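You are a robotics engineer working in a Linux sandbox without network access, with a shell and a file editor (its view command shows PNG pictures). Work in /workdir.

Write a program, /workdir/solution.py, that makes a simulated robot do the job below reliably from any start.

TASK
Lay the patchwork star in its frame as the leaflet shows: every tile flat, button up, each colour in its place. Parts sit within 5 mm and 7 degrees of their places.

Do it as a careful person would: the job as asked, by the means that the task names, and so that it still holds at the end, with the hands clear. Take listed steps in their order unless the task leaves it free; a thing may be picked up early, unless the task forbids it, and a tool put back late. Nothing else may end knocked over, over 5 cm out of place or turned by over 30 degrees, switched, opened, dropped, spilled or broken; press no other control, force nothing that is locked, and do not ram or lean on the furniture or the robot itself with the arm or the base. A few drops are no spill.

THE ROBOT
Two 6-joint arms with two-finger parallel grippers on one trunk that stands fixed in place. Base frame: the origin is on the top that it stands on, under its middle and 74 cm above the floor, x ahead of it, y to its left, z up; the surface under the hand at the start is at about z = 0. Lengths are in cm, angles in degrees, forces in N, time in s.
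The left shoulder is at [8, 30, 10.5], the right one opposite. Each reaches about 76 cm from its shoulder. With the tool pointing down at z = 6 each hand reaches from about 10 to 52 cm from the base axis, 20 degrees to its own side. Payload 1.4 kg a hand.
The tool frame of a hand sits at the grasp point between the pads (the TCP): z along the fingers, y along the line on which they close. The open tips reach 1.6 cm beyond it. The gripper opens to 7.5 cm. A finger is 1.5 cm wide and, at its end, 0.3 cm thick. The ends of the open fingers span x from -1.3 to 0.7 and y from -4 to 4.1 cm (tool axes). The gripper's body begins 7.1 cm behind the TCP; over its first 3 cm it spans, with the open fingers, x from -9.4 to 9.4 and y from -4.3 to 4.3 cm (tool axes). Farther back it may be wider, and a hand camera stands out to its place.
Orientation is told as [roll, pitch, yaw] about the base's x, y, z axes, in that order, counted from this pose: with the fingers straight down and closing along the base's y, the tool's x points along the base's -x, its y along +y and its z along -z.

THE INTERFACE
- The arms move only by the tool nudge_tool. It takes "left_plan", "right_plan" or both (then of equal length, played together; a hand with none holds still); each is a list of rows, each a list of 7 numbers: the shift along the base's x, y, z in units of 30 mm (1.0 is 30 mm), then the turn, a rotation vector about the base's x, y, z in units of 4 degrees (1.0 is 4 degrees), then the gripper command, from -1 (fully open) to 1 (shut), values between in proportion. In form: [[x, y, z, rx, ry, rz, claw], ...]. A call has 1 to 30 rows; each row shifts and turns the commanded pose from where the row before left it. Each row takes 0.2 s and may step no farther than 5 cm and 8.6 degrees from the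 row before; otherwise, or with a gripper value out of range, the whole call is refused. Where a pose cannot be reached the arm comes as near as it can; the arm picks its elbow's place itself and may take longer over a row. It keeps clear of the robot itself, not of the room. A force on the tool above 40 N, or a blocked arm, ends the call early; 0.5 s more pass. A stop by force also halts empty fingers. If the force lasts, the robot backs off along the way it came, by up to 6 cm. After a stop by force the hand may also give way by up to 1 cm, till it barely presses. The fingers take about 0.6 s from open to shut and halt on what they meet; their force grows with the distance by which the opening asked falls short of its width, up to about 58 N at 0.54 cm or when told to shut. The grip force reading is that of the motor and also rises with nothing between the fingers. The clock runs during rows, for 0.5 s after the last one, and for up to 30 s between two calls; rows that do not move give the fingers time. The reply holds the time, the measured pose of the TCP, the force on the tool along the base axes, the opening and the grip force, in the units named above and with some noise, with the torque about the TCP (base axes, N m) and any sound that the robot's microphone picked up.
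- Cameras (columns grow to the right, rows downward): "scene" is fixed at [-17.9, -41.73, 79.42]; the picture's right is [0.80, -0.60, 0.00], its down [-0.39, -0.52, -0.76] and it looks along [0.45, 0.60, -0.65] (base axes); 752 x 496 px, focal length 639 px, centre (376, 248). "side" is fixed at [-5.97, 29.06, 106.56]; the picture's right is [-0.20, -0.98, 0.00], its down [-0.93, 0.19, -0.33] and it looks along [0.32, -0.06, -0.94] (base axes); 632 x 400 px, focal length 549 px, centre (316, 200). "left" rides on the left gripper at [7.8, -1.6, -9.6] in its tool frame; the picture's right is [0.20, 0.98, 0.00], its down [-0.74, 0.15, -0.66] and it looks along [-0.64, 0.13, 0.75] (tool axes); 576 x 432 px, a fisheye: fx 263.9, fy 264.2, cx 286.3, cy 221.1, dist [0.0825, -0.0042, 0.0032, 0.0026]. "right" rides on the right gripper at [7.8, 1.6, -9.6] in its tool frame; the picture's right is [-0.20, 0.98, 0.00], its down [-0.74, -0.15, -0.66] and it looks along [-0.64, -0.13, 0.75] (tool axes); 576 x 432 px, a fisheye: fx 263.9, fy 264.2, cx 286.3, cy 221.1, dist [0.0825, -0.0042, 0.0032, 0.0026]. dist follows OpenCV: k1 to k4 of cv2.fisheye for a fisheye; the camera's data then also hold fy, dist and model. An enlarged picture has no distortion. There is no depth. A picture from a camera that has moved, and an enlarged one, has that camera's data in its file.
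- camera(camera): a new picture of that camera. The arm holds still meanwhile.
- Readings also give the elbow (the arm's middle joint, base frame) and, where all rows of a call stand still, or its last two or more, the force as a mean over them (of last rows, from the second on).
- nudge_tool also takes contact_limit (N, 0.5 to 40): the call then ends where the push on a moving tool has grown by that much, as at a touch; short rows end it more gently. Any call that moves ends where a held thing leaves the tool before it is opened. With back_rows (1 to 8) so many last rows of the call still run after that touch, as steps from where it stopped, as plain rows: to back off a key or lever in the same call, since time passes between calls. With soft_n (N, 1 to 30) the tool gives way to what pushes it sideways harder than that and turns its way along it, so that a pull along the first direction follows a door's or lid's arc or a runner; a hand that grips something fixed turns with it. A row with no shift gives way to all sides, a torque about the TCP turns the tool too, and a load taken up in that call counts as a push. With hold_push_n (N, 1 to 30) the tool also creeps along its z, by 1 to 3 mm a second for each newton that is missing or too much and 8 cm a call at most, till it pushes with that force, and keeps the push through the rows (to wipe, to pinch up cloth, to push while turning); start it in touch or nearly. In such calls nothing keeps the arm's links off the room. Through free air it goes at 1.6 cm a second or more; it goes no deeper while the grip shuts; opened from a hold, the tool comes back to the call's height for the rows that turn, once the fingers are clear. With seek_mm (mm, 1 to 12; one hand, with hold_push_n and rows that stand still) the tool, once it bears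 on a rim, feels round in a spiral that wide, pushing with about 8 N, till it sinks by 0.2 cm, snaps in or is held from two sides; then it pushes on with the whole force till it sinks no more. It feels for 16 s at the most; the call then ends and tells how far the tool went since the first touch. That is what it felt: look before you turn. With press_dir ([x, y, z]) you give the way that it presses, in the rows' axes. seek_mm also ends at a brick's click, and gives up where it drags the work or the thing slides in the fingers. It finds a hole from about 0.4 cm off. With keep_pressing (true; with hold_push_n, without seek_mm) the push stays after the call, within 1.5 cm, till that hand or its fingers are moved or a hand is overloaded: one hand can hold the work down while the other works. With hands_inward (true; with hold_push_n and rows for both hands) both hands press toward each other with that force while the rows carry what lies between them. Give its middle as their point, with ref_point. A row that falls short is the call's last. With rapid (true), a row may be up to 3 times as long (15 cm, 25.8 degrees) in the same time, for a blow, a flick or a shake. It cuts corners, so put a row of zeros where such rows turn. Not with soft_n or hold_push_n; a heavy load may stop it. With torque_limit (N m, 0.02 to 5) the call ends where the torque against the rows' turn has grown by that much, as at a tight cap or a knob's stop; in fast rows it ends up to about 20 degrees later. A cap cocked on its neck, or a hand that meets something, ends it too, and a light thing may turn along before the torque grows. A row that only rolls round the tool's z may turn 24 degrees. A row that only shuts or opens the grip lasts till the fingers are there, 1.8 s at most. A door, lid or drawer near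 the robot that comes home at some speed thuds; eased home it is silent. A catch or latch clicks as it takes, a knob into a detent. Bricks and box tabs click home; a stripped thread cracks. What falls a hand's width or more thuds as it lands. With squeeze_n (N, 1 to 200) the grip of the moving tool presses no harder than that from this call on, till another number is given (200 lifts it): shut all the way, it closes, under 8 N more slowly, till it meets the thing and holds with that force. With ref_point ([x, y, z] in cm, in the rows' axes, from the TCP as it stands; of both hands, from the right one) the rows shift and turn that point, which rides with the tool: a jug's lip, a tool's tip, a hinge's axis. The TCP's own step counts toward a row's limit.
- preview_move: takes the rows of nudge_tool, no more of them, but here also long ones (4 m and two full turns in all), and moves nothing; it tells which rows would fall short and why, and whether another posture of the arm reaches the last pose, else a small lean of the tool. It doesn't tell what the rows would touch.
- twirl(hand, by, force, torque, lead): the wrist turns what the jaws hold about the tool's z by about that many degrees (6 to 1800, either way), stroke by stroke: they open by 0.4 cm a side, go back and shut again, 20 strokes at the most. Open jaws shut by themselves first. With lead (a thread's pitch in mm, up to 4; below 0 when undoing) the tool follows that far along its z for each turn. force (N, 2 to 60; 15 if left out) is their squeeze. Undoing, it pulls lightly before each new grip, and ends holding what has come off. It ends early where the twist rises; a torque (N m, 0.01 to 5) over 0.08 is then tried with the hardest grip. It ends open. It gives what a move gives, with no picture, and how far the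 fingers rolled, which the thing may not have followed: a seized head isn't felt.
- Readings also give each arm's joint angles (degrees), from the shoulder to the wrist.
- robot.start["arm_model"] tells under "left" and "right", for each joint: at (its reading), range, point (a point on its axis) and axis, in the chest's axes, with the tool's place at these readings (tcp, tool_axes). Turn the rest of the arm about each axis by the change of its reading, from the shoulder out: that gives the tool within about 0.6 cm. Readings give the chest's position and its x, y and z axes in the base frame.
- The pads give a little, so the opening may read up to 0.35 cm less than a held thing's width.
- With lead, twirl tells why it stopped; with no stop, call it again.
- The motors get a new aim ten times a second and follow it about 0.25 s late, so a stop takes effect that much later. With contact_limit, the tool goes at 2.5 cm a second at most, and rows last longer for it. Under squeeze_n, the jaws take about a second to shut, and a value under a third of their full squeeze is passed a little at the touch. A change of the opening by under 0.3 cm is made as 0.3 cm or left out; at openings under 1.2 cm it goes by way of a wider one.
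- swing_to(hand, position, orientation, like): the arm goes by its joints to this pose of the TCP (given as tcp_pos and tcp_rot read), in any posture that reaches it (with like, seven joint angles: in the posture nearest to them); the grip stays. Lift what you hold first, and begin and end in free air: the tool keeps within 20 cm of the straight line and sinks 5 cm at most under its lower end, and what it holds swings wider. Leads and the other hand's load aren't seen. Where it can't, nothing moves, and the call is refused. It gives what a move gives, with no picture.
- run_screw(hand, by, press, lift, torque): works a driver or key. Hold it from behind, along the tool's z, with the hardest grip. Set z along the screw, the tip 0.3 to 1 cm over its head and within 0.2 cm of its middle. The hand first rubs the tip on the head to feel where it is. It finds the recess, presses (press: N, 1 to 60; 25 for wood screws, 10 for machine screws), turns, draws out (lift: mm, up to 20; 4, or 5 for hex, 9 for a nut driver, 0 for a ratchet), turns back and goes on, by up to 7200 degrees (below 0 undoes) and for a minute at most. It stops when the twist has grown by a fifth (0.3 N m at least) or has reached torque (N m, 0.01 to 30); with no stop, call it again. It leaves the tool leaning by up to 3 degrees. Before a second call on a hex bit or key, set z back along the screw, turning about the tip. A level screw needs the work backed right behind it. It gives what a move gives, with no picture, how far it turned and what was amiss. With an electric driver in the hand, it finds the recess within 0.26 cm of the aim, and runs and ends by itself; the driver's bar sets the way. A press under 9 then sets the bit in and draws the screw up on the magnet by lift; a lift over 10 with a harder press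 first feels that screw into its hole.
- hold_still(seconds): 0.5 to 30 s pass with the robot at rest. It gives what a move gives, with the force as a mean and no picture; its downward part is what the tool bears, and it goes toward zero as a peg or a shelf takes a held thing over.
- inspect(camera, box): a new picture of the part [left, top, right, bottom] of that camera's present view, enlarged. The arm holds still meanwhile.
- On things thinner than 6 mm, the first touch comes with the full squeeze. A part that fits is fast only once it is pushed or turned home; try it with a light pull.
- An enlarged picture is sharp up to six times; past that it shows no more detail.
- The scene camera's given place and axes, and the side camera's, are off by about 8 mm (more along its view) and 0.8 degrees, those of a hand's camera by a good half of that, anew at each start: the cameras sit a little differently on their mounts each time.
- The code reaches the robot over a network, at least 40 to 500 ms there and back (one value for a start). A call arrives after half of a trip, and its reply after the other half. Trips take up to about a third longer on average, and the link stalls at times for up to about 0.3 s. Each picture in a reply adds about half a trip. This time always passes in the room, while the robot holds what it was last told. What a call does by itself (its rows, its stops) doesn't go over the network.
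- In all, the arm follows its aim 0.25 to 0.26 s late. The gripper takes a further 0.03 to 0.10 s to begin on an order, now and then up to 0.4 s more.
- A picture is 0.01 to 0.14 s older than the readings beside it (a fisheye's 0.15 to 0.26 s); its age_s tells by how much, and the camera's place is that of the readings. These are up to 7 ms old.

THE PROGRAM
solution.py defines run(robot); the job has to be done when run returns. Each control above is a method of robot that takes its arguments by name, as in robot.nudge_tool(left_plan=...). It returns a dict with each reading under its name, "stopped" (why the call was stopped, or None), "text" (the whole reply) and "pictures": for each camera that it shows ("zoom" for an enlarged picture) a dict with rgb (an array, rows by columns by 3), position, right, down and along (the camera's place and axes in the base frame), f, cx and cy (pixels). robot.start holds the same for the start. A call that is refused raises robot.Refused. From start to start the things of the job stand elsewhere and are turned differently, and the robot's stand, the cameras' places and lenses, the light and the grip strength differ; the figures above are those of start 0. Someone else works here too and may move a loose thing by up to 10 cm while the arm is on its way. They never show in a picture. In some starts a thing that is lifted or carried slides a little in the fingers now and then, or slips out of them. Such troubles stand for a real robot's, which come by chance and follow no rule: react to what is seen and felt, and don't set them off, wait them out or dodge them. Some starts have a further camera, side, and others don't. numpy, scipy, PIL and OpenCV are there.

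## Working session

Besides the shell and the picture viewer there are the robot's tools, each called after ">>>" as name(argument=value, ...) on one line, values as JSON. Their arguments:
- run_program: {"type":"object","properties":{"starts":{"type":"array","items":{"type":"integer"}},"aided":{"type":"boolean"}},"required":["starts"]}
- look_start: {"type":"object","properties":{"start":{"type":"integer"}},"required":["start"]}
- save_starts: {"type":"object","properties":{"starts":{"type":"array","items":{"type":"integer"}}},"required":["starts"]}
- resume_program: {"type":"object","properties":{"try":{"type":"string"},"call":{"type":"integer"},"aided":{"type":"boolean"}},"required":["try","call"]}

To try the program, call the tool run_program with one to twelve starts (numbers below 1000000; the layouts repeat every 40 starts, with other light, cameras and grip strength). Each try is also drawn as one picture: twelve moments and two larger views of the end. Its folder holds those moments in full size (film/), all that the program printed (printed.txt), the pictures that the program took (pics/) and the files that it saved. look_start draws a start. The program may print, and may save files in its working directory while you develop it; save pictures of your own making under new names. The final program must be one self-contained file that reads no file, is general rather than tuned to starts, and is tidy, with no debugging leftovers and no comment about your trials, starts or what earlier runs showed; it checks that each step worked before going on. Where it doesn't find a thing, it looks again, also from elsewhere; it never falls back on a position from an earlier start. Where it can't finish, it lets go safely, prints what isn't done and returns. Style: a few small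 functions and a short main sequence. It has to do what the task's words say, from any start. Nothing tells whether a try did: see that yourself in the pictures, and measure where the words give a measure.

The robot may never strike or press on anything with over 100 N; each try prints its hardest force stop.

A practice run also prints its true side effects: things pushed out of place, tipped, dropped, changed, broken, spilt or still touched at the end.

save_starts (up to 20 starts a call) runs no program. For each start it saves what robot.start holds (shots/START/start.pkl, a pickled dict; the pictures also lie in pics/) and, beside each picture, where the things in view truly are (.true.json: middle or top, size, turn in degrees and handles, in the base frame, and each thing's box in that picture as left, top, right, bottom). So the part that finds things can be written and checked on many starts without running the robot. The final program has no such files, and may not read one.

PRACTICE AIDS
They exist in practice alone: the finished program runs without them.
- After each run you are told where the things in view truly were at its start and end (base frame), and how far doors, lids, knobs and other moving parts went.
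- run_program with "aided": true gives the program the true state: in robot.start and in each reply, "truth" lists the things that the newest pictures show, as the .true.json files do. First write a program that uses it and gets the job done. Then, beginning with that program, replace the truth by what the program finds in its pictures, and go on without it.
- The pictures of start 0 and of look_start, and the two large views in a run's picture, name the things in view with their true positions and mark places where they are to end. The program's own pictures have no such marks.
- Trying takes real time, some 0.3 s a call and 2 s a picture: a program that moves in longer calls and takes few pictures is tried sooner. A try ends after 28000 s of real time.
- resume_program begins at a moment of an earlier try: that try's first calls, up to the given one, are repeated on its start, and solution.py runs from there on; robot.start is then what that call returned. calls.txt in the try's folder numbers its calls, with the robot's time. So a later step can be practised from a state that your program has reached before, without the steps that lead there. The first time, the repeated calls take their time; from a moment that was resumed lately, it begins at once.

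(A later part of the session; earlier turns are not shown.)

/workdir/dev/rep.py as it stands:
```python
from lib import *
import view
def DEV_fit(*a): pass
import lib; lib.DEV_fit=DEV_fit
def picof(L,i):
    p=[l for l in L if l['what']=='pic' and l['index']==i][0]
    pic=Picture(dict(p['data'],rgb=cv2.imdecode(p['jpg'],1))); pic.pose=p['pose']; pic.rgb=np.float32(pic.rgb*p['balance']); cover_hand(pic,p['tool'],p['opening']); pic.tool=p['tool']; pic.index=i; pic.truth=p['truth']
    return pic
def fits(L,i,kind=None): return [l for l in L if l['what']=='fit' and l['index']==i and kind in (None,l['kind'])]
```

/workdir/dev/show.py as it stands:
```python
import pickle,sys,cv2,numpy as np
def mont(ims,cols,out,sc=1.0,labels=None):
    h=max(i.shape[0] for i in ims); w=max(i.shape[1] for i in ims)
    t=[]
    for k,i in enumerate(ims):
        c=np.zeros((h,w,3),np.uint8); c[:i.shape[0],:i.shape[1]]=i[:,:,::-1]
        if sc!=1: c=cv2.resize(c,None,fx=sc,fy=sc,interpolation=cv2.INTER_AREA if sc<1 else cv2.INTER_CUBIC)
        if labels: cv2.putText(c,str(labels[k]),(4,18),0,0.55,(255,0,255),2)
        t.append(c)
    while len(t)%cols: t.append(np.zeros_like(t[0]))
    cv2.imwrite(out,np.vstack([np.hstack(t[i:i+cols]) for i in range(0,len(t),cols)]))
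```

```bash
cd /workdir; cat src/e_task.py; cat src/z_dev.py
```

```text
# ---------------------------------------------------------------- the table

FARTHEST = 51.5


class Table:
    """What is known of the frame, of the tiles laid in it and of the loose ones."""

    def __init__(self, robot):
        self.arms = [Arm(robot, 'left'), Arm(robot, 'right')]
        self.frame, self.laid, self.loose = None, {}, []
        self.spots = np.array([(x, y, 0.) for x, y in product(range(-8, 52, 4), range(-76, 80, 4))
                               if 8 < min(apart(arm.base, shift(x, y)) for arm in self.arms) < 56 and np.hypot(x, y) > 8])
        self.unseen = np.ones(len(self.spots))

    def use(self, arm):
        for other in self.arms:
            if other is not arm:
                other.park()
        return arm

    def nearest_arm(self, pose):
        return min(self.arms, key=lambda arm: apart(arm.base, pose))

    def open_slots(self, kind):
        return [slot for slot in SLOTS if slot[0] == kind and slot not in self.laid]

    def known(self, kind):
        return [tile for tile in self.loose if tile.kind == kind]

    def quilt(self):
        """The frame and the laid tiles, each with its pose."""
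        return [('frame', self.frame)] + [(slot[0], self.frame @ pose) for slot, pose in self.laid.items()]

    def look_over(self, spot, roll=0):
        """A picture from high above a spot, by the nearer arm; None if that can't get there."""
        arm = self.nearest_arm(spot)
        x, y = spot[:2, 3] - arm.base[:2, 3]
        tool = arm.base @ turn('z', np.degrees(np.arctan2(y, x))) @ flat(np.clip(np.hypot(x, y), 18, 38), 0, 4.5, roll) @ DOWN
        path = self.use(arm).route(tool)
        if path:
            arm.claw = -1
            arm.drive(path)
            return arm.look()

    def see_frame(self, pic, slack=(1, 1, 0.8, 2, 2, 4)):
        """Finds the frame and the laid tiles in a picture; gives how much of each of these tiles shows, and fits."""
        riders = [(slot[0], pose) for slot, pose in self.laid.items()]

        def guesses():
            if self.frame is not None:
                yield self.frame
            yield from candidates(pic, 'frame', flat(*pic.pose[:2, 3], 0, 0) if self.frame is None else self.frame, 22)

        for guess in guesses():
            found = fit(pic, 'frame', guess, slack, min(1.2, 2 * slack[0]), riders)
            found = fit(pic, 'frame', found.pose, slack, 0.3, riders)
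            DEV_fit(pic, 'frame', guess, found, frame_quality(found.shares))  # DEV
            if frame_quality(found.shares) > 0.6:
                self.frame = found.pose
                for slot, pose, shares in zip(list(self.laid), found.riders, found.shares[1:]):
                    if tile_quality(shares) > 0.6:
                        self.laid[slot] = pose
                return {slot: shares.mean(0) for slot, shares in zip(self.laid, found.shares[1:])}
        raise Trouble('the frame is not to be seen')

    def find_frame(self):
        places = [] if self.frame is None else [self.frame] * 2
        places += [shift(x, y) for x, y in product((32, 22, 40), (8, -8, 24, -24, 40, -40))]
        for i, place in enumerate(places):
            pic = self.look_over(place, (0, 30)[i % 2 and place is self.frame])
            if pic:
                with suppress(Trouble):
                    return self.see_frame(pic)
        raise Trouble('the frame is not to be found')

    def note_tiles(self, pic):
        """Brings the list of loose tiles up to date with a picture."""
        below = flat(*(pic.pose[:2, 3] + 10 * pic.pose[:2, 2]), 0.4, 0)
        self.unseen *= 1 - 0.9 * in_view(pic, self.spots)
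        self.loose = [tile for tile in self.loose
                      if in_view(pic, tile.pose[None, :3, 3])[0] < 0.7 or tile_at(pic, tile.kind, tile.pose)]
        for kind in filter(self.open_slots, NOMINAL):
            for tile in tiles_near(pic, kind, below, 24):
                if (tile.pose[0, 3] < FARTHEST and all(t.score < tile.score for t in self.loose if overlap(tile, t))
                        and not any(apart(pose, tile.pose) < 1.5 for k, pose in self.quilt() if k == kind)):
                    self.loose = [t for t in self.loose if not overlap(tile, t)] + [tile]

    def search(self, kind, near):
        """Looks over the table, from near a place on outward, till no tile of this kind is missing."""
        around = norm(self.spots[:, None] - self.spots, axis=2) < 13
        for i in range(24):
            if len(self.known(kind)) >= (len(self.open_slots(kind)) if i < 8 else 1):
                return
            best = np.argmax(around @ (self.unseen * np.exp(-norm(self.spots - near[:3, 3], axis=1) / 15)))
            pic = self.look_over(shift(*self.spots[best]), 0 if i < 6 else (-30, 30)[i % 2])
            self.unseen[around[best]] *= 0.5
            if pic:
                self.note_tiles(pic)
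            DEV_log('search', self.spots[best, :2], [len(self.known(k)) for k in NOMINAL])  # DEV
        if not self.known(kind):
            raise Trouble(f'no {kind} tile is to be found')

    def bare_spot(self, arms, radius):
        """A free place on the table that both of these arms reach with ease."""
        def unease(points):
            reach = np.array([norm(points - arm.base[:3, 3], axis=1) for arm in arms])
            barred = (abs(moved(inv(self.frame), points)[:, :2]).max(1) < OUTER + radius) | (reach.min(0) < 22)
            return reach.max(0) + 100 * (barred | (norm(points, axis=1) < 9 + radius) | (points[:, 0] < 8))

        spots = self.spots
        for _ in range(4):
            spot = shift(*spots[unease(spots).argmin()])
            pic = self.look_over(spot)
            bare = bare_spots(pic, spot, radius) if pic else []
            if len(bare) and unease(bare).min() < 48:
                return shift(*bare[unease(bare).argmin()])
            spots = spots[norm(spots - spot[:3, 3], axis=1) > 14]


# ---------------------------------------------------------------- planning

HOVER = shift(z=4.6)
LEANS, YAWS = np.array(list(product((0, 8, 16, 24, -15, -30), range(0, 360, 15)))).T
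GRIPS = [flat(0, 0, 1.8 + 0.012 * max(lean, 0), yaw) @ turn('y', -lean) @ DOWN @ shift(0.3, 0, -0.95)
         for lean, yaw in zip(LEANS, YAWS)]
GRIP_COSTS, DETOUR = np.where(LEANS > 0, LEANS ** 2 / 100, -LEANS / 12), 2.5


def strains(arms, poses):
    """For each arm and grip, how awkward it is to hold a tile at all of these poses."""
    return np.array([[max(arm.strain(pose @ grip) for pose in poses) for grip in GRIPS] for arm in arms])


def slot_strains(table, slot):
    """The same for laying a tile. Fingers that lean inward would touch the buttons beside it."""
    route = [table.frame @ SLOTS[slot] @ step for step in ROUTE[slot[0]]]
    return strains(table.arms, [shift(z=1) @ route[0], route[-1]]) + np.where(LEANS < 0, np.inf, 0)


def turns_of(kind, pose):
    """The poses in which a tile looks the same."""
    return [pose @ turn('z', angle) for angle in range(0, 360, SYMMETRY[kind])]


def pick_costs(arms, kind, pose):
    return np.array([strains(arms, [shift(z=0.3) @ M]) + GRIP_COSTS for M in turns_of(kind, pose)])


def choose(table, tile, costs, most=50, margin=1.0):
    """The cheapest way of taking a tile that keeps the robot clear of itself; None if there is none."""
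    tried = []
    for index in np.argsort(costs, axis=None)[:(costs < most).sum()]:
        way, side, grip = np.unravel_index(index, costs.shape)
        arm, start = table.arms[side], turns_of(tile.kind, tile.pose)[way]
        tool = start @ GRIPS[grip]
        if len(tried) < 40 and not any(arm is other and mismatch(tool, M) < 0.01 for other, M in tried):
            tried.append((arm, tool))
            around = [shift(*point) @ tool for point in prism(circle(margin, 4), 4.6, 0)]
            if table.use(arm).route(HOVER @ tool, *around):
                DEV_log('plan', arm.side, costs.flat[index], 'tried', len(tried), 'lean', LEANS[grip], to_vector(start)[[0, 1, 2, 5]], arm.inverse(tool)[3:])  # DEV
                return Record(tile=tile, arm=arm, start=start, grip=GRIPS[grip], index=(side, grip), slot=None)


def relay(table, tile, picks, slot, ends):
    """A move that puts a tile on a bare spot from which it can be laid with ease; None if there is none."""
    arms = [table.nearest_arm(pose) for pose in (tile.pose, table.frame @ SLOTS[slot])]
    spot = table.bare_spot(arms, norm(SHAPE[tile.kind], axis=1).max() + 1.2)
    if spot is not None:
        stops = [spot @ turn('z', yaw) for yaw in range(0, 360, 30)]
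        costs = np.array([strains(table.arms, [stop]) for stop in stops])
        costs += (costs + GRIP_COSTS + ends).min(axis=(1, 2), keepdims=True)
        move = choose(table, tile, picks + costs.min(0)) or choose(table, tile, picks + costs.min(0), margin=0.3)
        if move:
            move.stop = stops[costs[:, move.index[0], move.index[1]].argmin()]
        return move


def plan(table, kind, insist):
    """Shares the open slots of a kind among its loose tiles, and gives the move to be made next."""
    tiles, slots = table.known(kind), table.open_slots(kind)
    picks = [pick_costs(table.arms, kind, tile.pose) for tile in tiles]
    ends = [slot_strains(table, slot) for slot in slots]
    least = np.add.outer([min(pick.min(), 50) for pick in picks], [min((end + GRIP_COSTS).min(), 50) for end in ends])
    excess = np.minimum([[(pick + end).min() for end in ends] for pick in picks] - least, DETOUR + 1)
    i, j = min(zip(*linear_sum_assignment(excess)),
               key=lambda pair: (apart(tiles[pair[0]].pose, table.frame) > 13, excess[pair]))
    move = choose(table, tiles[i], picks[i] + ends[j], 50 if insist else least[i, j] + DETOUR)
    if not move:
        move = relay(table, tiles[i], picks[i], slots[j], ends[j])
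        if move:
            return move
        move = choose(table, tiles[i], picks[i] + ends[j], margin=0.3)
    if not move:
        table.loose = [other for other in table.loose if other is not tiles[i]]
        raise Trouble(f'a {kind} tile is out of reach')
    move.slot = slots[j]
    return move


# ---------------------------------------------------------------- handling tiles

ROUGH, FINE = (1, 1, 0.8, 2, 2, 4), (0.3, 0.3, 0.15, 0.6, 0.6, 1)


def holds_button(arm):
    return 0.8 < arm.opening < 1.9


def check_hold(arm):
    if not holds_button(arm):
        raise Trouble(f'the {arm.held.kind} tile is not held by its button')


def take(table, move):
    """Picks a tile up by its button."""
    arm, kind = move.arm, move.tile.kind
    table.loose = [tile for tile in table.loose if tile is not move.tile]
    arm.claw = -1
    arm.travel(HOVER @ move.start @ move.grip)
    pic = arm.zoom(kind, move.start, table.quilt()[1:], 36)
    tile = next(iter(tiles_near(pic, kind, move.start, 2.2)), None) or tile_at(pic, kind, move.start, reach=0.8)
    if tile is None or mismatch(tile.pose, move.start) > 2.5:
        raise Trouble(f'the {kind} tile is no longer where it lay')
    DEV_log('hover', to_vector(tile.pose), tile.score, 'bias', DEBUG['bias'])  # DEV
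    arm.claw = 1 - 2 * NARROW / WIDE
    if mismatch(tile.pose @ move.grip, inv(HOVER) @ arm.tool) > 0.6:
        arm.go(shift(z=2.5) @ tile.pose @ move.grip, tries=1)
    arm.go(shift(z=0.4) @ tile.pose @ move.grip, 0.3, tries=2)
    tile = tile_at(arm.zoom(kind, tile.pose, pic.neighbours), kind, tile.pose, (0.3, 0.3, 0.15, 1, 1, 2))
    if tile is None:
        raise Trouble(f'the {kind} tile is not under the fingers')
    DEV_log('pregrasp', to_vector(tile.pose), tile.score, 'bias', DEBUG['bias'])  # DEV
    arm.go(tile.pose @ move.grip, 0.12, tries=3)
    arm.held = Record(kind=kind, pose=inv(arm.tool) @ tile.pose, source=tile.pose)
    arm.grip(0)
    check_hold(arm)
    arm.go(HOVER @ arm.tool, tries=1)
    check_hold(arm)


def see_held(table, arm):
    """Finds how the tile sits in the fingers."""
    check_hold(arm)
    kind, guess, slid = arm.held.kind, arm.tool @ arm.held.pose, (0.5, 0.5, 0.5, 8, 8, 15)
    pic = arm.zoom(kind, guess, table.quilt()[1:])
    tile = (tile_at(pic, kind, guess, (0.2, 0.2, 0.2, 2, 2, 3), 0.4) or tile_at(pic, kind, guess, slid, 1)
            or next(iter(tiles_near(pic, kind, guess, 1.5, slid)), None))
    if tile is None:
        raise Trouble(f'the {kind} tile is not to be seen in the hand')
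    DEV_log('held', to_vector(DOWN @ inv(arm.tool) @ tile.pose), tile.score)  # DEV
    arm.held.pose = inv(arm.tool) @ tile.pose


def sight(table, arm, slack):
    """Finds the frame beside the held tile; looks closer at the tile if it seems to have slid."""
    check_hold(arm)
    pic = arm.look()
    pic.neighbours = table.quilt()[1:]
    shown, good = fit(pic, arm.held.kind, arm.tool @ arm.held.pose, [0.005] * 6, 0.2).shares[0].sum(0)
    DEV_log('still', good / shown)  # DEV
    if good < 0.6 * shown:
        see_held(table, arm)
    pic.clear = free_of(pic, [(arm.held.kind, arm.tool @ arm.held.pose)])[0]
    table.see_frame(pic, slack)


def let_go(arm):
    arm.ease()
    arm.grip(2.8)
    arm.held = None
    arm.go(HOVER @ arm.tool, tries=1)


def lay(table, arm, slot):
    """Sets the held tile into its slot, and lets go once it lies flat there."""
    kind = slot[0]

    def tool(step, lift=0.):
        return table.frame @ shift(z=lift) @ SLOTS[slot] @ step @ inv(arm.held.pose)

    for attempt in range(4):
        corner = turn('z', 90 * attempt * (kind == 'pink'))
        entry, *route, home = [corner @ step @ inv(corner) for step in ROUTE[kind]]
        above, low = 4 - entry[2, 3], 0.7 if kind == 'pink' else 1.4
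        arm.travel(tool(entry, above))
        see_held(table, arm)
        sight(table, arm, ROUGH)
        if mismatch(arm.tool, arm.forward(arm.solve(tool(entry, above)))) > 2.5:
            continue
        arm.go(tool(entry, above - 1), 1.05, tries=2)
        arm.go(tool(entry, low), 0.2, tries=2)
        sight(table, arm, FINE)
        arm.go(tool(entry, low), 0.15, tries=3)
        for step in (entry, *route):
            arm.go(tool(step), 0.15, tries=2, pace=0.25, learn=False)
        for push in range(3):
            arm.go(tool(home), 0.08, tries=1, pace=0.2, learn=False)
            see_held(table, arm)
            sight(table, arm, FINE)
            pose = inv(table.frame) @ arm.tool @ arm.held.pose
            short = -(inv(SLOTS[slot]) @ pose)[:2, 3] @ unit(home[:2, 3]) * (kind != 'pink')
            lies_flat = moved(pose, at_height(SHAPE[kind], 0))[:, 2].max() < FLOOR + 0.45
            DEV_log('seat', slot, to_vector(inv(SLOTS[slot]) @ pose), short, lies_flat)  # DEV
            if short < 0.05 or not lies_flat:
                break
        if lies_flat and apart(pose, SLOTS[slot]) < 0.4:
            let_go(arm)
            table.laid[slot] = flat(*pose[:2, 3], FLOOR, yaw_of(pose))
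            return
        arm.go(tool(entry, above), tries=1)
    raise Trouble(f'the {kind} tile does not go into its place')


def put_down(table, arm, pose):
    """Lowers the held tile at a free place till it rests, and lets go."""
    arm.travel(HOVER @ pose @ inv(arm.held.pose))
    check_hold(arm)
    for height in (2, *np.arange(1.2, -1.5, -0.4)):
        tool = shift(z=height) @ pose @ inv(arm.held.pose)
        arm.go(tool, tries=2 if height == 2 else 1, learn=height == 2)
        if height < 2 and arm.tool[2, 3] > tool[2, 3] + 0.3:
            break
    table.loose.append(Record(kind=arm.held.kind, pose=arm.tool @ arm.held.pose, score=0.5))
    let_go(arm)


def clear_hands(table):
    """Puts back what is still held, and lifts the open hands."""
    for arm in table.arms:
        if arm.held and holds_button(arm):
            put_down(table, arm, arm.held.source)
        elif arm.held or arm.tool[2, 3] < 6:
            let_go(arm)


def review(table, pic):
    fits = table.see_frame(pic)
    DEV_log('laid', *[f'{k[0]}{i}:{fits[k, i][1]:.1f}/{fits[k, i][0]:.1f}{to_vector(inv(SLOTS[k, i]) @ M)[[0, 1, 5]]}' for (k, i), M in list(table.laid.items())[-3:]])  # DEV


def run(robot):
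    table = Table(robot)
    near, mishaps, relayed = None, 0, False
    try:
        table.find_frame()
        while len(table.laid) < len(SLOTS):
            kind = next(filter(table.open_slots, NOMINAL))
            try:
                table.search(kind, table.frame if near is None else near)
                move = plan(table, kind, relayed)
                near = move.start
                take(table, move)
                if move.slot:
                    lay(table, move.arm, move.slot)
                    review(table, move.arm.look())
                else:
                    put_down(table, move.arm, move.stop)
                near, relayed = None, not move.slot
            except Trouble as trouble:
                DEV_log('TROUBLE', trouble)  # DEV
                mishaps += 1
                table.unseen[:] = 1
                clear_hands(table)
                if mishaps > 5:
                    raise
        table.find_frame()
    except Trouble as trouble:
        print(f'Not done: {trouble}. Still open:', [slot[0] for slot in SLOTS if slot not in table.laid])
    for arm in table.arms:
        arm.park()

import pickle, time, traceback
DEBUG = {}; COST = {}
LOG = []; TXT = []; STATE = dict(npic=0, t=0, calls=0)
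np.set_printoptions(suppress=True, linewidth=220, precision=2)
def DEV_log(*a):
    line = f"[{STATE['calls']} p{STATE['npic']-1} t{STATE['t']:.0f}] " + ' '.join(f'{x:.2f}' if isinstance(x, float) else str(x) for x in a)
    TXT.append(line)
    if a[0] == 'TROUBLE': print(line)
def DEV_move(arm, reply):
    STATE['t'] = reply['time_s']
    extra = [k + ':' + str(v) for k, v in reply.items() if ' ' in k and not any(w in k for w in ('joint angles', 'chest', 'allow', 'mean force'))]
    if extra or reply['stopped']: DEV_log('EXTRA', reply['stopped'], extra)
    LOG.append(dict(what='move', call=STATE['calls'], side=arm.side, cmd=arm.command.copy(), q=arm.joints.copy(), tool=arm.tool, lead=arm.lead.copy(), opening=arm.opening, force=reply[arm.side + '_wrist_force'], text=reply['text'] if extra else ''))
def DEV_go(arm, tool):
    LOG.append(dict(what='go', call=STATE['calls'], side=arm.side, err=np.r_[arm.tool[:3, 3] - tool[:3, 3], to_vector(arm.tool @ inv(tool))[3:]]))
def DEV_pic(arm, data, pic):
    pic.index = STATE['npic']; STATE['npic'] += 1
    LOG.append(dict(what='pic', index=pic.index, call=STATE['calls'], side=arm.side, jpg=cv2.imencode('.jpg', data['rgb'], [1, 98, cv2.IMWRITE_JPEG_SAMPLING_FACTOR, cv2.IMWRITE_JPEG_SAMPLING_FACTOR_444])[1], data={k: v for k, v in data.items() if k != 'rgb'},
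                    pose=pic.pose, tool=arm.tool, opening=arm.opening, balance=arm.balance, truth=STATE.get('truth')))
def DEV_fit(pic, kind, guess, found, score):
    LOG.append(dict(what='fit', index=pic.index, kind=kind, guess=guess, pose=found.pose, riders=found.riders, shares=found.shares, score=score,
                    uv=np.float32(DEBUG['uv']), shown=DEBUG['seen'].shown, good=DEBUG['good']))
class Spy:
    def __init__(s, robot): s.r = robot
    def __getattr__(s, k):
        v = getattr(s.r, k)
        if k in ('start', 'Refused'): return v
        def f(**kw):
            STATE['calls'] += 1; t0 = time.time(); rep = v(**kw); c = COST.setdefault(k, [0, 0]); c[0] += 1; c[1] += time.time() - t0
            if 'truth' in rep: STATE['truth'] = rep['truth']
            return rep
        return f
_run = run
def run(robot):
    t0 = time.time()
    try: _run(Spy(robot))
    except Exception: TXT.append(traceback.format_exc()); print(TXT[-1])
    pickle.dump(LOG, open('log.pkl', 'wb')); open('log.txt', 'w').write('\n'.join(TXT) + '\n')
    print('real', int(time.time() - t0), 'cpu', int(time.process_time()), 'sim', STATE['t'], {k: (v[0], int(v[1])) for k, v in COST.items()}, 'from', time.strftime('%H:%M:%S', time.gmtime(t0)))
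```

```bash
cd /workdir; ls runs | tail -30; ls dev; cat dev/mock.py; cat dev/view.py; cat dev/trk.py
```

```text
002_start1
004_start0
005_start0
005_start8
006_start0
006_start6
007_start0
008_start6
009_start0
009_start6
010_start0
010_start1
010_start6
010_start8
011_start0
011_start1
011_start6
011_start8
012_start0
012_start15
012_start22
012_start29
012_start6
012_start7
mock
arm.py
base.py
cal.py
cam.py
ctl.py
e1.py
e7.py
exp1.py
exp2.py
f1.py
fing.py
fing2.py
fr.py
fr2.py
kin.py
leaf.py
lib.py
mock.py
montage.py
only.py
plan0.py
rep.py
rid.py
show.py
t1.py
t2.py
t3.py
t4.py
t5.py
t6.py
t6b.py
t7.py
t8.py
t8b.py
t_det.py
trk.py
view.py
vis.py
w1.py
w2.py
"""Crude offline stand-in, for logic tests only."""
import sys,glob,pickle,json,time,os
os.makedirs('/workdir/runs/mock',exist_ok=True); os.chdir('/workdir/runs/mock')
exec(compile(open('/workdir/solution.py').read(),'solution.py','exec'))
COL=dict(yellow=(225,200,70),white=(235,233,228),red=(200,40,50),blue=(40,80,170),pink=(235,150,175)); WOOD=(165,120,65)
def layout(s):
    th={}
    for f in glob.glob(f'/workdir/shots/{s}/pics/*.true.json'):
        for t in json.load(open(f))['things']: th[tuple(t['centre'])]=t
    rng=np.random.default_rng(s); T=[]
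    for t in th.values():
        k=t['name'].split()[0]
        if k=='patchwork': F=flat(*t['centre'][:2],0,t['yaw'])
        else: T.append([k,flat(*t['centre'][:2],t['foot_top_z'][0],rng.uniform(0,360))])
    small=np.array([M[:2,3] for k,M in T if k in('red','blue','yellow') and M[2,3]>.2]); lo=small.min(0)
    for k,n in (('yellow',4),('white',4),('red',4),('blue',4),('pink',1)):
        for p in [lo+(7.2*i,7.6*j) for i in (3,2,1,0) for j in (0,1,2)]+[(12,0),(12,-8),(12,8)]:
            if sum(t[0]==k for t in T)<n and all(norm(M[:2,3]-p)>5 for _,M in T): T.append([k,flat(*p,.5,rng.uniform(0,360))])
    return F,T
class Mock:
    class Refused(Exception): pass
    def __init__(s,seed,events=()):
        s.F,s.T=layout(seed); d=pickle.load(open(f'/workdir/shots/{seed}/start.pkl','rb')); s.t=0; s.events=list(events); s.n=0
        s.cmd={};s.open={};s.held={};s.data={};s.mount={}
        for h in ('left','right'):
            r=d[h+'_tcp_rot']; s.cmd[h]=flat(*d[h+'_tcp_pos'],r[2])@turn('y',r[1])@turn('x',r[0])@DOWN; s.open[h]=7.5; s.held[h]=None
            s.data[h]=d['pictures'][h]; s.mount[h]=inv(s.cmd[h])@Picture(s.data[h]).pose
        s.k={h:Arm.__new__(Arm) for h in s.cmd}
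        for h,a in s.k.items(): a.base=shift(6,30 if h=='left' else -30,10.5)
        s.q={h:s.k[h].inverse(s.cmd[h]) for h in s.cmd}
        s.start=s.reply(pictures={h:s.render(h) for h in s.cmd})
    def tool(s,h): return s.k[h].forward(s.q[h])
    def reply(s,**kw):
        r=dict(time_s=s.t,stopped=None,text='every row'); r.update(kw)
        for h in s.cmd:
            M=s.tool(h); r[h+'_tcp_pos']=list(M[:3,3]); r[h+'_tcp_rot']=list(Rotation.from_matrix((M@DOWN)[:3,:3]).as_euler('xyz',degrees=True))
            r[h+'_gripper_width']=s.open[h]; r[h+'_wrist_force']=[0,0,0]; r[h+'_joint angles']=[0]*7
        return r
    def preview_move(s,**kw): return s.reply()
    def swing_to(s,hand,position,orientation,like=None):
        s.cmd[hand]=flat(*position,orientation[2])@turn('y',orientation[1])@turn('x',orientation[0])@DOWN; return s.reply()
    def nudge_tool(s,**kw):
        h='left' if 'left_plan' in kw else 'right'; rows=kw[h+'_plan']; s.t+=.8; assert 0<len(rows)<=30
        for r in rows:
            r=np.array(r); assert norm(r[:3])*3<=5 and norm(r[3:6])*4<=8.6 and abs(r[6])<=1; s.t+=.2
            M=s.cmd[h].copy(); M[:3,3]+=r[:3]*3; M[:3,:3]=from_vector(np.r_[0,0,0,r[3:6]*4])[:3,:3]@M[:3,:3]; s.cmd[h]=M
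            c=s.k[h].inverse(M); g=s.k[h].load(c); q=np.clip(s.q[h],c-FRICTION[1]*g,c-FRICTION[0]*g); want=(1-r[6])*3.75
            if s.held[h]:
                t,H=s.held[h]; P=s.k[h].forward(q)@H; floor=FLOOR if abs((inv(s.F)@P)[:2,3]).max()<9 else 0.
                if P[2,3]<floor: q=s.k[h].inverse(shift(z=floor-P[2,3])@s.k[h].forward(q))
                for (k,i),S in SLOTS.items():
                    E=inv(s.F@S)@s.k[h].forward(q)@H; d=unit(ROUTE[k][-1][:2,3]); D=s.F@S
                    if k==t[0] and norm(E[:2,3])<.9 and E[2,3]<.5 and E[:2,3]@d>0: q=s.k[h].inverse(shift(*(D[:2,:2]@-E[:2,3]))@s.k[h].forward(q))
            s.q[h]=q
            if s.held[h]:
                t[1]=s.tool(h)@H
                if want>1.3: t[1]=flat(*t[1][:2,3],floor,yaw_of(t[1])); s.held[h]=None; s.open[h]=want
                elif s.events and s.events[0][0]=='slip' and s.n>=s.events[0][1] and t[1][2,3]>5:
                    s.events.pop(0); t[1]=flat(*t[1][:2,3],floor,yaw_of(t[1])); s.held[h]=None; s.open[h]=0; print('slip',t[0],t[1][:2,3]); return s.reply(stopped='lost')
            else:
                s.open[h]=want
                for t in s.T:
                    if want<1.2 and norm((s.tool(h)@shift(-.3,0,.95))[:3,3]-(t[1]@shift(z=1.8))[:3,3])<.8: s.held[h]=(t,inv(s.tool(h))@t[1]); s.open[h]=1.2; s.n+=1
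        if s.events and s.events[0][0]=='move' and s.n>=s.events[0][1] and not any(s.held.values()):
            e=s.events.pop(0); e[2](s)
        return s.reply()
    def camera(s,camera): s.t+=.3; return s.reply(pictures={camera:s.render(camera)})
    def inspect(s,camera,box): s.t+=.3; return s.reply(pictures=dict(zoom=s.render(camera,box)))
    def render(s,h,box=None):
        P=s.tool(h)@s.mount[h]; d=dict(s.data[h],position=P[:3,3],right=P[:3,0],down=P[:3,1],along=P[:3,2])
        if box:
            k=576/(box[2]-box[0]); d.update(rgb=np.zeros((576,576,3),np.uint8),f=d['f']*k,fy=d['f']*k,cx=(d['cx']-box[0])*k,cy=(d['cy']-box[1])*k,model=None)
        pic=Picture(d); im=np.zeros(d['rgb'].shape,np.uint8); im[:]=(105,165,130)
        def poly(M,pts,c):
            pts=moved(M,np.vstack([np.linspace(a,b,8) for a,b in sides(np.array(pts))]))
            if moved(inv(P),pts)[:,2].max()>1: cv2.fillPoly(im,[np.int32(np.clip(pic.project(pts),-5000,5000)*16)],c,cv2.LINE_AA,4)
        def body(M,pts,z0,z1,side,top):
            e=(inv(M)@P)[:3,3]
            for (a,b),o in zip(sides(pts),outside(pts,e)):
                if o>0: poly(M,[[*a,z0],[*b,z0],[*b,z1],[*a,z1]],side)
            poly(M,at_height(pts,z1),top)
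        body(s.F,square(OUTER),0,RIM,(80,70,50),(170,115,85)); keep=im.copy(); poly(s.F,at_height(square(INNER),FLOOR),(100,100,104)); m=np.zeros(im.shape[:2],np.uint8)
        cv2.fillPoly(m,[np.int32(np.clip(pic.project(moved(s.F,np.vstack([np.linspace(a,b,12) for a,b in sides(at_height(square(INNER),RIM))]))),-5000,5000)*16)],1,8,4); im[m==0]=keep[m==0]
        T=sorted(s.T,key=lambda t:(round(t[1][2,3]/.6),-apart(t[1],P)))
        for z0,z1 in ((0,SEAM),(SEAM,THICK)):
            for k,M in T:
                if M[2,3]<1.9: body(M,SHAPE[k]*(1-.01),z0,z1,WOOD if z0==0 else [.8*c for c in COL[k]],COL[k])
        for k,M in T:
            if M[2,3]>=1.9: body(M,SHAPE[k]*.99,0,SEAM,WOOD,WOOD); body(M,SHAPE[k]*.99,SEAM,THICK,[.8*c for c in COL[k]],COL[k])
            body(M,circle(.7),THICK,BUTTON_TOP,[.7*c for c in COL[k]],[.8*c for c in COL[k]])
        rim=np.array([[-3.24,.1,-1.49],[-2.03,.03,-.07],[-.54,0,1.55],[.41,0,1.56],[.62,.2,1.63],[.58,.74,-1.16],[.59,1.52,-3.04],[-3,1.5,-4]])+[0,s.open[h]/2,0]
        for g in (1,-1): poly(s.tool(h),rim*[1,g,1],(45,45,45))
        if not box: im[350:]=50
        d['rgb']=np.uint8(np.clip(cv2.GaussianBlur(im,(0,0),.7)+np.random.normal(0,1.5,im.shape),0,255)); return d
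    def verdict(s):
        out=[]
        for slot,M in SLOTS.items():
            E=[inv(s.F@M)@t[1] for t in s.T if t[0]==slot[0]]; E=min(E,key=lambda E:norm(E[:2,3])); y=SYMMETRY[slot[0]]
            out.append((norm(E[:2,3]),abs((yaw_of(E)+y/2)%y-y/2)))
        return np.max(out,0)
if __name__=='__main__':
    m=Mock(int(sys.argv[1]),eval(sys.argv[2]) if len(sys.argv)>2 else ()); run(m); print('verdict',m.verdict())
import sys,glob,pickle,cv2,numpy as np
from show import mont
def load(run): return pickle.load(open(glob.glob(f'/workdir/runs/{run}*/log.pkl')[0],'rb'))
def draw(L,i,best=True):
    p=[l for l in L if l['what']=='pic' and l['index']==i][0]; im=cv2.imdecode(p['jpg'],1); lab=f"{i}{p['side'][0]}"
    F=[l for l in L if l['what']=='fit' and l['index']==i]
    keep=[f for f in F if f['score']>0.55]+[f for k,f in enumerate(F) if f['score']<=0.55 and f['kind'] not in [g['kind'] for g in F[:k]] and len(F)<16]
    for f in keep:
        for q,s,g in zip(f['uv'],f['shown'],f['good']):
            if abs(q).max()<3000: cv2.circle(im,tuple(np.int32(q*16)),14,(0,255,0) if g else (255,0,0) if s else (0,0,255),-1,cv2.LINE_AA,4)
        lab+=' %s%.2f'%(f['kind'][0],f['score'])
    return im,lab[:56]
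if __name__=='__main__':
    L=load(sys.argv[1]); idx=[j for a in sys.argv[2].split(',') for j in (range(int(a.split('-')[0]),int(a.split('-')[-1])+1))]
    R=[draw(L,i) for i in idx]; cols=int(sys.argv[3]) if len(sys.argv)>3 else 3
    mont([r[0] for r in R],cols,'/workdir/out/a.png',float(sys.argv[4]) if len(sys.argv)>4 else 1,[r[1] for r in R])
from rep import *
import sys
L=view.load(sys.argv[1]); a,b=map(int,sys.argv[2].split('-')); last=None
for l in L:
    if l['what']=='fit': 
        if l['kind']=='frame' and a<=cur<=b: print('      FRAME',to_vector(l['pose']),'%.2f'%l['score'])
        continue
    cur=l['call']
    if l['what']=='move':
        if a<=cur<=b: print(cur,'tool',l['tool'][:3,3],'dq',l['q']-last['q'],'cmd-q',l['cmd']-l['q'],'F',np.round(l['force']))
        last=l
    elif l['what']=='go' and a<=cur<=b: print('      err',l['err'])
    elif l['what']=='pic' and a<=cur<=b: print('      pic',l['index'])
```

```bash
cd /workdir; for s in 15; do cat runs/012_start$s/log.txt | cut -c1-220 | head -120; done
```

```text
[8 p3 t12] search [32.  4.] [0, 0, 1, 1, 1]
[11 p4 t19] search [16. 12.] [0, 2, 1, 1, 1]
[16 p5 t32] search [ 36. -16.] [3, 2, 4, 3, 0]
[19 p6 t40] search [ 12. -12.] [4, 2, 4, 4, 0]
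[22 p6 t49] plan left 0.01 tried 1 lean 0 [  8.82 -11.7    0.35 -61.12] [-4.08 -0.46 -4.73]
[26 p7 t60] hover [  9.97 -11.4    0.29   1.35   3.7  -58.17] 0.95 bias 0.02
[29 p8 t64] pregrasp [  9.77 -11.59   0.41   0.31   3.13 -58.48] 0.59 bias -0.00
[36 p9 t79] held [ 0.23  0.05 -2.6  -0.89 -0.38 30.04] 0.76
[37 p10 t79] still 0.84
[40 p11 t84] still 0.84
[46 p12 t95] held [ 0.29  0.04 -2.67 -0.29 -0.48 30.37] 0.71
[47 p13 t95] still 0.94
[47 p13 t95] seat ('yellow', 0) [ 0.01  0.05 -0.01  0.98 -0.27  0.19] -0.04 True
[51 p14 t102] laid y0:0.7/1.0[-0.07  0.05  0.04]
[54 p14 t109] plan right 0.05 tried 1 lean 0 [ 31.44 -23.55   0.38 -96.13] [-22.04   0.53   8.68]
[57 p15 t115] hover [ 31.94 -23.87   0.37   0.18   0.59 -96.17] 1.00 bias 0.00
[59 p16 t118] pregrasp [ 31.91 -23.88   0.36   0.4    0.49 -96.28] 0.72 bias -0.00
[65 p17 t130] held [   0.31    0.     -2.64    0.22    0.14 -120.06] 0.74
[66 p18 t130] still 0.84
[69 p19 t135] still 0.92
[78 p20 t152] held [   0.31   -0.01   -2.63   -1.27    0.79 -119.82] 0.64
[79 p21 t152] still 0.76
[79 p21 t152] seat ('yellow', 3) [ 0.05  0.25  0.17 -0.23 -0.6   0.34] -0.21 True
[83 p22 t158] laid y0:0.8/0.9[-0.06  0.05 -0.55] y3:0.8/0.9[0.08 0.08 0.22]
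[84 p22 t158] plan right 0.04 tried 1 lean 0 [ 45.5  -31.67   0.35  86.  ] [ -9.92   0.56 -14.79]
[87 p23 t165] hover [ 46.59 -31.65   0.47  -0.     0.74  85.57] 0.84 bias 0.00
[90 p24 t169] pregrasp [ 46.56 -31.59   0.37  -0.49   0.26  85.85] 0.76 bias -0.02
[96 p25 t182] held [  0.22   0.01  -2.6   -0.18  -0.55 104.92] 0.72
[97 p26 t182] still 0.71
[100 p27 t188] still 0.80
[104 p28 t195] held [  0.25   0.03  -2.63   0.29   1.31 104.67] 0.68
[105 p29 t195] still 0.71
[105 p29 t195] seat ('yellow', 2) [-0.06 -0.08 -0.02  0.93  1.14 -0.19] 0.10 True
[107 p30 t198] held [  0.24   0.04  -2.61   0.62   1.22 104.8 ] 0.61
[108 p31 t198] still 0.58
[109 p32 t198] held [  0.24   0.03  -2.6    0.68   1.26 104.74] 0.72
[109 p32 t198] seat ('yellow', 2) [ 0.05 -0.11  0.06 -0.55  0.71  0.45] 0.04 True
[113 p33 t205] laid y0:0.0/0.0[-0.06  0.05 -0.55] y3:0.8/0.9[0.01 0.17 0.3 ] y2:0.9/1.0[0.04 0.01 0.45]
[114 p33 t205] plan right 0.15 tried 1 lean 0 [ 38.9  -16.26   0.43  89.72] [-14.89  -0.49   6.09]
[117 p34 t211] hover [ 39.09 -16.07   0.37   0.73  -0.48  89.83] 1.00 bias 0.00
[119 p35 t214] pregrasp [ 39.08 -16.22   0.37   0.49  -0.66  89.71] 0.78 bias 0.00
[126 p36 t229] held [ 0.35  0.01 -2.59  0.13 -0.32 59.91] 0.72
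[127 p37 t229] still 0.82
[130 p38 t234] still 0.65
[135 p39 t242] held [ 0.39 -0.01 -2.61  1.17  0.16 59.94] 0.57
[136 p40 t242] still 0.82
[136 p40 t242] seat ('yellow', 1) [ 0.06 -0.03  0.07  1.05  0.13  0.04] -0.03 True
[140 p41 t249] laid y3:0.7/0.9[0.06 0.24 1.01] y2:0.9/1.0[-0.03  0.11  0.82] y1:0.9/0.9[ 0.09  0.04 -0.02]
[146 p42 t262] search [36. 32.] [0, 3, 4, 4, 1]
[149 p43 t269] search [44.  4.] [0, 3, 4, 4, 1]
[153 p44 t281] search [12. 40.] [0, 3, 4, 4, 1]
[158 p45 t290] search [ 24. -36.] [0, 3, 4, 4, 1]
[162 p45 t295] search [ 0. 20.] [0, 3, 4, 4, 1]
[164 p45 t295] search [ -4. -24.] [0, 3, 4, 4, 1]
[167 p46 t304] search [16. 20.] [0, 3, 4, 4, 1]
[172 p47 t318] search [ 44. -12.] [0, 3, 4, 4, 1]
[175 p47 t326] plan left 0.06 tried 1 lean 0 [ 27.91  26.23   0.38 -62.4 ] [-21.59   0.53  -6.06]
[178 p48 t331] hover [ 28.24  25.46   0.35  -1.3    1.88 -62.03] 0.96 bias 0.01
[181 p49 t335] pregrasp [ 28.35  25.4    0.37  -1.24   1.81 -61.99] 0.64 bias 0.00
[187 p50 t348] held [  0.26   0.03  -2.72   0.12  -0.14 -44.91] 0.64
[188 p51 t348] still 0.83
[191 p52 t354] still 0.83
[191 p52 t354] TROUBLE the frame is not to be seen
[206 p53 t382] search [28. 28.] [0, 3, 4, 4, 1]
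[209 p54 t388] search [16. 12.] [0, 3, 4, 4, 1]
[212 p55 t395] search [40.  8.] [0, 3, 4, 4, 1]
[215 p56 t403] search [36. 48.] [0, 3, 4, 4, 1]
[218 p57 t412] search [ 8. 44.] [0, 3, 4, 4, 1]
[220 p57 t412] search [ 0. 24.] [0, 3, 4, 4, 1]
[225 p58 t426] search [ 20. -12.] [0, 3, 4, 4, 1]
[230 p59 t441] search [12. 24.] [0, 4, 4, 4, 1]
[250 p60 t451] plan left 3.60 tried 6 lean -30 [ 15.03  34.84   0.38 115.78] [-6.65 -5.46 12.37]
[253 p61 t461] hover [ 15.73  33.74   0.47   1.71   2.06 116.22] 1.00 bias -0.00
[256 p62 t466] pregrasp [ 15.83  33.82   0.5    1.63   2.18 116.34] 0.65 bias 0.01
[271 p62 t495] plan left 0.05 tried 1 lean 0 [31.45 36.05  0.39 93.22] [-20.41   0.36  17.42]
[274 p63 t501] hover [32.07 35.78  0.32  1.17  1.33 93.07] 1.00 bias 0.00
[277 p64 t505] pregrasp [32.19 35.79  0.3   1.1   1.5  93.19] 0.72 bias -0.00
[283 p65 t518] held [ 0.27  0.04 -2.68 -0.25 -0.3  60.41] 0.76
[284 p66 t518] still 0.84
[287 p67 t524] still 0.76
[293 p68 t534] held [ 0.3   0.06 -2.65 -0.8   2.02 60.18] 0.64
[294 p69 t534] still 0.92
[294 p69 t534] seat ('white', 0) [-0.07  0.08  0.09  0.76  2.38 -0.71] -0.08 True
[298 p70 t541] laid y2:0.8/0.9[0.06 0.09 0.52] y1:1.0/1.0[ 0.17  0.09 -0.1 ] w0:0.9/1.0[-0.17  0.11 -0.32]
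[299 p70 t541] plan left 1.87 tried 1 lean 0 [ 13.44  21.01   0.33 110.61] [-16.86  -0.66  29.83]
[302 p71 t548] hover [ 13.76  21.1   -0.13   2.2    0.67 110.77] 0.90 bias 0.00
[305 p72 t552] pregrasp [ 13.89  21.01  -0.05   2.13   0.74 110.97] 0.80 bias 0.03
[311 p73 t565] held [  0.25   0.04  -2.73   0.12  -0.03 119.85] 0.76
[312 p74 t565] still 0.93
[315 p75 t570] still 0.91
[323 p76 t584] held [  0.39   0.06  -2.86   0.88   0.26 120.98] 0.75
[324 p77 t584] still 0.81
[324 p77 t584] seat ('white', 1) [-0.02 -0.41 -0.11  0.08 -0.22  1.55] 0.41 True
[326 p78 t588] held [  0.4    0.06  -2.86   0.78   0.21 120.94] 0.75
[327 p79 t588] still 0.76
[327 p79 t588] seat ('white', 1) [-0.1  -0.19 -0.08 -0.8  -0.08  0.34] 0.19 True
[329 p80 t591] held [  0.41   0.07  -2.88   0.75   0.08 120.96] 0.75
[330 p81 t591] still 0.74
[330 p81 t591] seat ('white', 1) [-0.08 -0.22 -0.09 -0.96 -0.09  0.4 ] 0.22 True
[334 p82 t598] laid y1:0.9/1.0[0.16 0.02 0.17] w0:1.0/1.0[-0.    0.1   0.03] w1:0.9/1.0[-0.16  0.04  0.05]
[335 p82 t598] plan left 0.19 tried 1 lean 0 [ 28.    25.37   0.38 -62.06] [-22.16   0.05  34.01]
[338 p83 t604] hover [ 28.28  25.45   0.21  -0.95   1.44 -61.97] 0.78 bias 0.00
[340 p84 t607] pregrasp [ 28.36  25.44   0.33  -1.14   1.54 -61.97] 0.64 bias 0.06
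[347 p85 t622] held [  0.19   0.04  -2.64  -0.12   0.38 -89.43] 0.80
[348 p86 t622] still 0.75
[350 p87 t625] still 0.80
[360 p88 t643] held [  0.26   0.08  -2.69  -0.     0.25 -88.67] 0.68
[361 p89 t643] still 0.80
[361 p89 t643] seat ('white', 2) [-0.12 -0.18  0.03 -0.17 -0.19  1.64] 0.18 True
[363 p90 t646] held [  0.28   0.09  -2.72   0.05   0.08 -88.68] 0.79
[364 p91 t646] still 0.71
[364 p91 t646] seat ('white', 2) [-0.08  0.13  0.01  0.17 -0.12  0.25] -0.13 True
[368 p92 t653] laid w0:0.0/0.0[-0.1   0.02 -0.23] w1:0.7/0.7[-0.18  0.1  -0.02] w2:1.0/1.0[-0.07  0.12  0.05]
[369 p92 t653] plan left 0.48 tried 1 lean 0 [  9.64  48.96   0.59 150.02] [-21.52   0.01  46.98]
[373 p93 t666] hover [  9.48  48.81   0.09   0.14   1.97 150.13] 0.95 bias 0.00
[376 p94 t671] pregrasp [  9.59  49.09   0.1   -0.08   1.97 149.88] 0.69 bias 0.00
[383 p95 t690] held [ 0.26  0.06 -2.72  0.43 -0.31 14.33] 0.65
[384 p96 t690] still 0.41
[385 p97 t690] held [ 0.26  0.06 -2.72  0.51 -0.35 14.33] 0.68
[388 p98 t696] still 0.77
```

```bash
cd /workdir; grep -H -E "TROUBLE|EXTRA" runs/012_start*/log.txt | cut -c1-230 | grep -v "stops so far" | head -70; sed -n 120,300p runs/012_start15/log.txt | grep -E "seat|laid" | cut -c1-200 | tail -50
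```

```text
runs/012_start0/log.txt:[35 p11 t52] TROUBLE the frame is not to be seen
runs/012_start0/log.txt:[76 p20 t108] TROUBLE the frame is not to be seen
runs/012_start0/log.txt:[213 p58 t304] TROUBLE the frame is not to be seen
runs/012_start0/log.txt:[345 p94 t508] TROUBLE the left arm was held up (stopped in row 30 (left hand): the arm was blocked (arm near the robot's body); the commanded pose is now the measured one)
runs/012_start0/log.txt:[712 p179 t1022] TROUBLE the right arm was held up (None)
runs/012_start0/log.txt:[812 p197 t1196] TROUBLE the right arm was held up (stopped in row 11 (right hand): the force on the tool passed its limit at 40 N (the readings are from after the stop); the commanded pose is now the measu
runs/012_start15/log.txt:[191 p52 t354] TROUBLE the frame is not to be seen
runs/012_start22/log.txt:[66 p17 t125] TROUBLE the frame is not to be seen
runs/012_start22/log.txt:[184 p43 t329] TROUBLE the frame is not to be seen
runs/012_start22/log.txt:[256 p64 t449] TROUBLE the frame is not to be seen
runs/012_start22/log.txt:[295 p72 t504] TROUBLE the frame is not to be seen
runs/012_start22/log.txt:[472 p117 t702] EXTRA None ["right hand out of reach, approached as far as the arm can:row 3 (row 3: the arm would meet the robot's body; short by 0.5 cm and 0.0 degrees)"]
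runs/012_start22/log.txt:[474 p117 t702] TROUBLE the right arm was held up (None)
runs/012_start22/log.txt:[558 p138 t830] TROUBLE the white tile is no longer where it lay
runs/012_start29/log.txt:[56 p14 t116] TROUBLE the frame is not to be seen
runs/012_start29/log.txt:[72 p15 t146] TROUBLE the yellow tile is no longer where it lay
runs/012_start29/log.txt:[103 p23 t198] TROUBLE the frame is not to be seen
runs/012_start29/log.txt:[120 p24 t231] TROUBLE the yellow tile is no longer where it lay
runs/012_start29/log.txt:[136 p28 t256] TROUBLE the frame is not to be seen
runs/012_start29/log.txt:[169 p35 t312] TROUBLE the frame is not to be seen
runs/012_start6/log.txt:[41 p11 t87] TROUBLE the frame is not to be seen
runs/012_start6/log.txt:[67 p16 t131] TROUBLE the frame is not to be seen
runs/012_start6/log.txt:[96 p22 t179] TROUBLE the frame is not to be seen
runs/012_start6/log.txt:[130 p29 t235] TROUBLE the frame is not to be seen
runs/012_start6/log.txt:[158 p34 t283] TROUBLE the frame is not to be seen
runs/012_start6/log.txt:[183 p38 t327] TROUBLE the frame is not to be seen
runs/012_start7/log.txt:[41 p13 t67] TROUBLE the frame is not to be seen
runs/012_start7/log.txt:[117 p37 t160] TROUBLE the frame is not to be seen
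runs/012_start7/log.txt:[154 p45 t210] TROUBLE the frame is not to be seen
runs/012_start7/log.txt:[193 p53 t264] TROUBLE the frame is not to be seen
runs/012_start7/log.txt:[231 p61 t316] TROUBLE the frame is not to be seen
runs/012_start7/log.txt:[268 p68 t368] TROUBLE the frame is not to be seen
[396 p100 t710] seat ('white', 3) [ 0.09 -0.2  -0.09 -0.34 -0.1   0.18] 0.20 True
[399 p102 t713] seat ('white', 3) [ 0.19 -0.05 -0.14 -0.23  0.23 -0.54] 0.05 True
[403 p103 t721] laid w1:0.8/0.9[-0.29  0.27  0.03] w2:0.5/0.5[0.12 0.16 0.05] w3:0.8/0.9[ 0.13 -0.06 -0.43]
[432 p110 t772] seat ('red', 2) [-0.04  0.04 -0.04  0.07  0.61  0.17] -0.06 True
[436 p111 t779] laid w2:0.9/1.0[-0.    0.05 -0.03] w3:0.3/0.4[ 0.13 -0.06 -0.43] r2:0.8/0.8[-0.03  0.08  0.13]
[465 p120 t825] seat ('red', 1) [ 0.04 -0.06 -0.16 -0.11 -0.7  -0.12] 0.07 True
[469 p123 t828] seat ('red', 1) [-0.04  0.01 -0.13 -0.25 -0.7  -0.27] -0.03 True
[473 p124 t836] laid w3:0.0/0.0[ 0.13 -0.06 -0.43] r2:0.8/0.9[-0.09  0.11 -0.2 ] r1:0.7/0.8[-0.05  0.07 -0.21]
[498 p132 t877] seat ('red', 0) [-0.18  0.19  0.2   0.2   0.28  0.17] -0.25 True
[502 p133 t884] laid r2:0.8/0.8[-0.09  0.19  0.05] r1:0.7/0.8[-0.14  0.07 -0.49] r0:0.9/0.9[-0.06  0.11 -0.22]
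[527 p142 t927] seat ('red', 3) [-0.12  0.22  0.2   1.03 -1.04 -0.06] -0.25 True
[531 p143 t935] laid r1:0.8/0.9[-0.14  0.08 -0.52] r0:0.5/0.6[-0.05  0.11 -0.21] r3:0.8/0.9[-0.05  0.13  0.1 ]
[558 p150 t980] seat ('blue', 3) [ 0.21  0.06  0.11 -0.5   0.09  0.01] -0.17 True
[562 p151 t987] laid r0:0.7/0.9[-0.09  0.24 -0.12] r3:0.7/0.8[-0.09  0.1   0.37] b3:0.8/0.9[0.08 0.   0.02]
[588 p158 t1031] seat ('blue', 1) [ 0.17 -0.    0.3   0.03  1.38 -0.82] -0.15 True
[592 p159 t1038] laid r3:0.0/0.0[-0.09  0.1   0.37] b3:0.5/0.6[0.08 0.   0.02] b1:0.8/0.9[ 0.06 -0.02 -0.06]
[616 p166 t1080] seat ('blue', 2) [-0.25 -0.11  0.01  0.57  0.17  0.43] 0.18 True
[619 p168 t1084] seat ('blue', 2) [ 0.13 -0.11  0.01  0.39  0.04  0.11] -0.16 True
[623 p169 t1091] laid b3:0.4/0.6[0.17 0.02 0.11] b1:0.4/0.5[ 0.01 -0.03 -0.18] b2:0.7/0.9[ 0.13 -0.06 -0.06]
[651 p177 t1138] seat ('blue', 0) [ 0.01 -0.08  0.34  0.41  0.16  0.11] -0.04 True
[655 p178 t1145] laid b1:0.0/0.0[ 0.01 -0.03 -0.18] b2:0.3/0.3[ 0.13 -0.06 -0.06] b0:0.8/0.9[-0.03 -0.12  0.37]
[685 p185 t1200] seat ('pink', 0) [-0.05  0.07  0.15 -0.25  0.45 -0.13] -0.00 True
[689 p186 t1207] laid b2:0.8/0.9[ 0.18 -0.03 -0.1 ] b0:0.6/0.8[-0.03 -0.12  0.37] p0:0.8/0.9[-0.04  0.   -0.06]
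```

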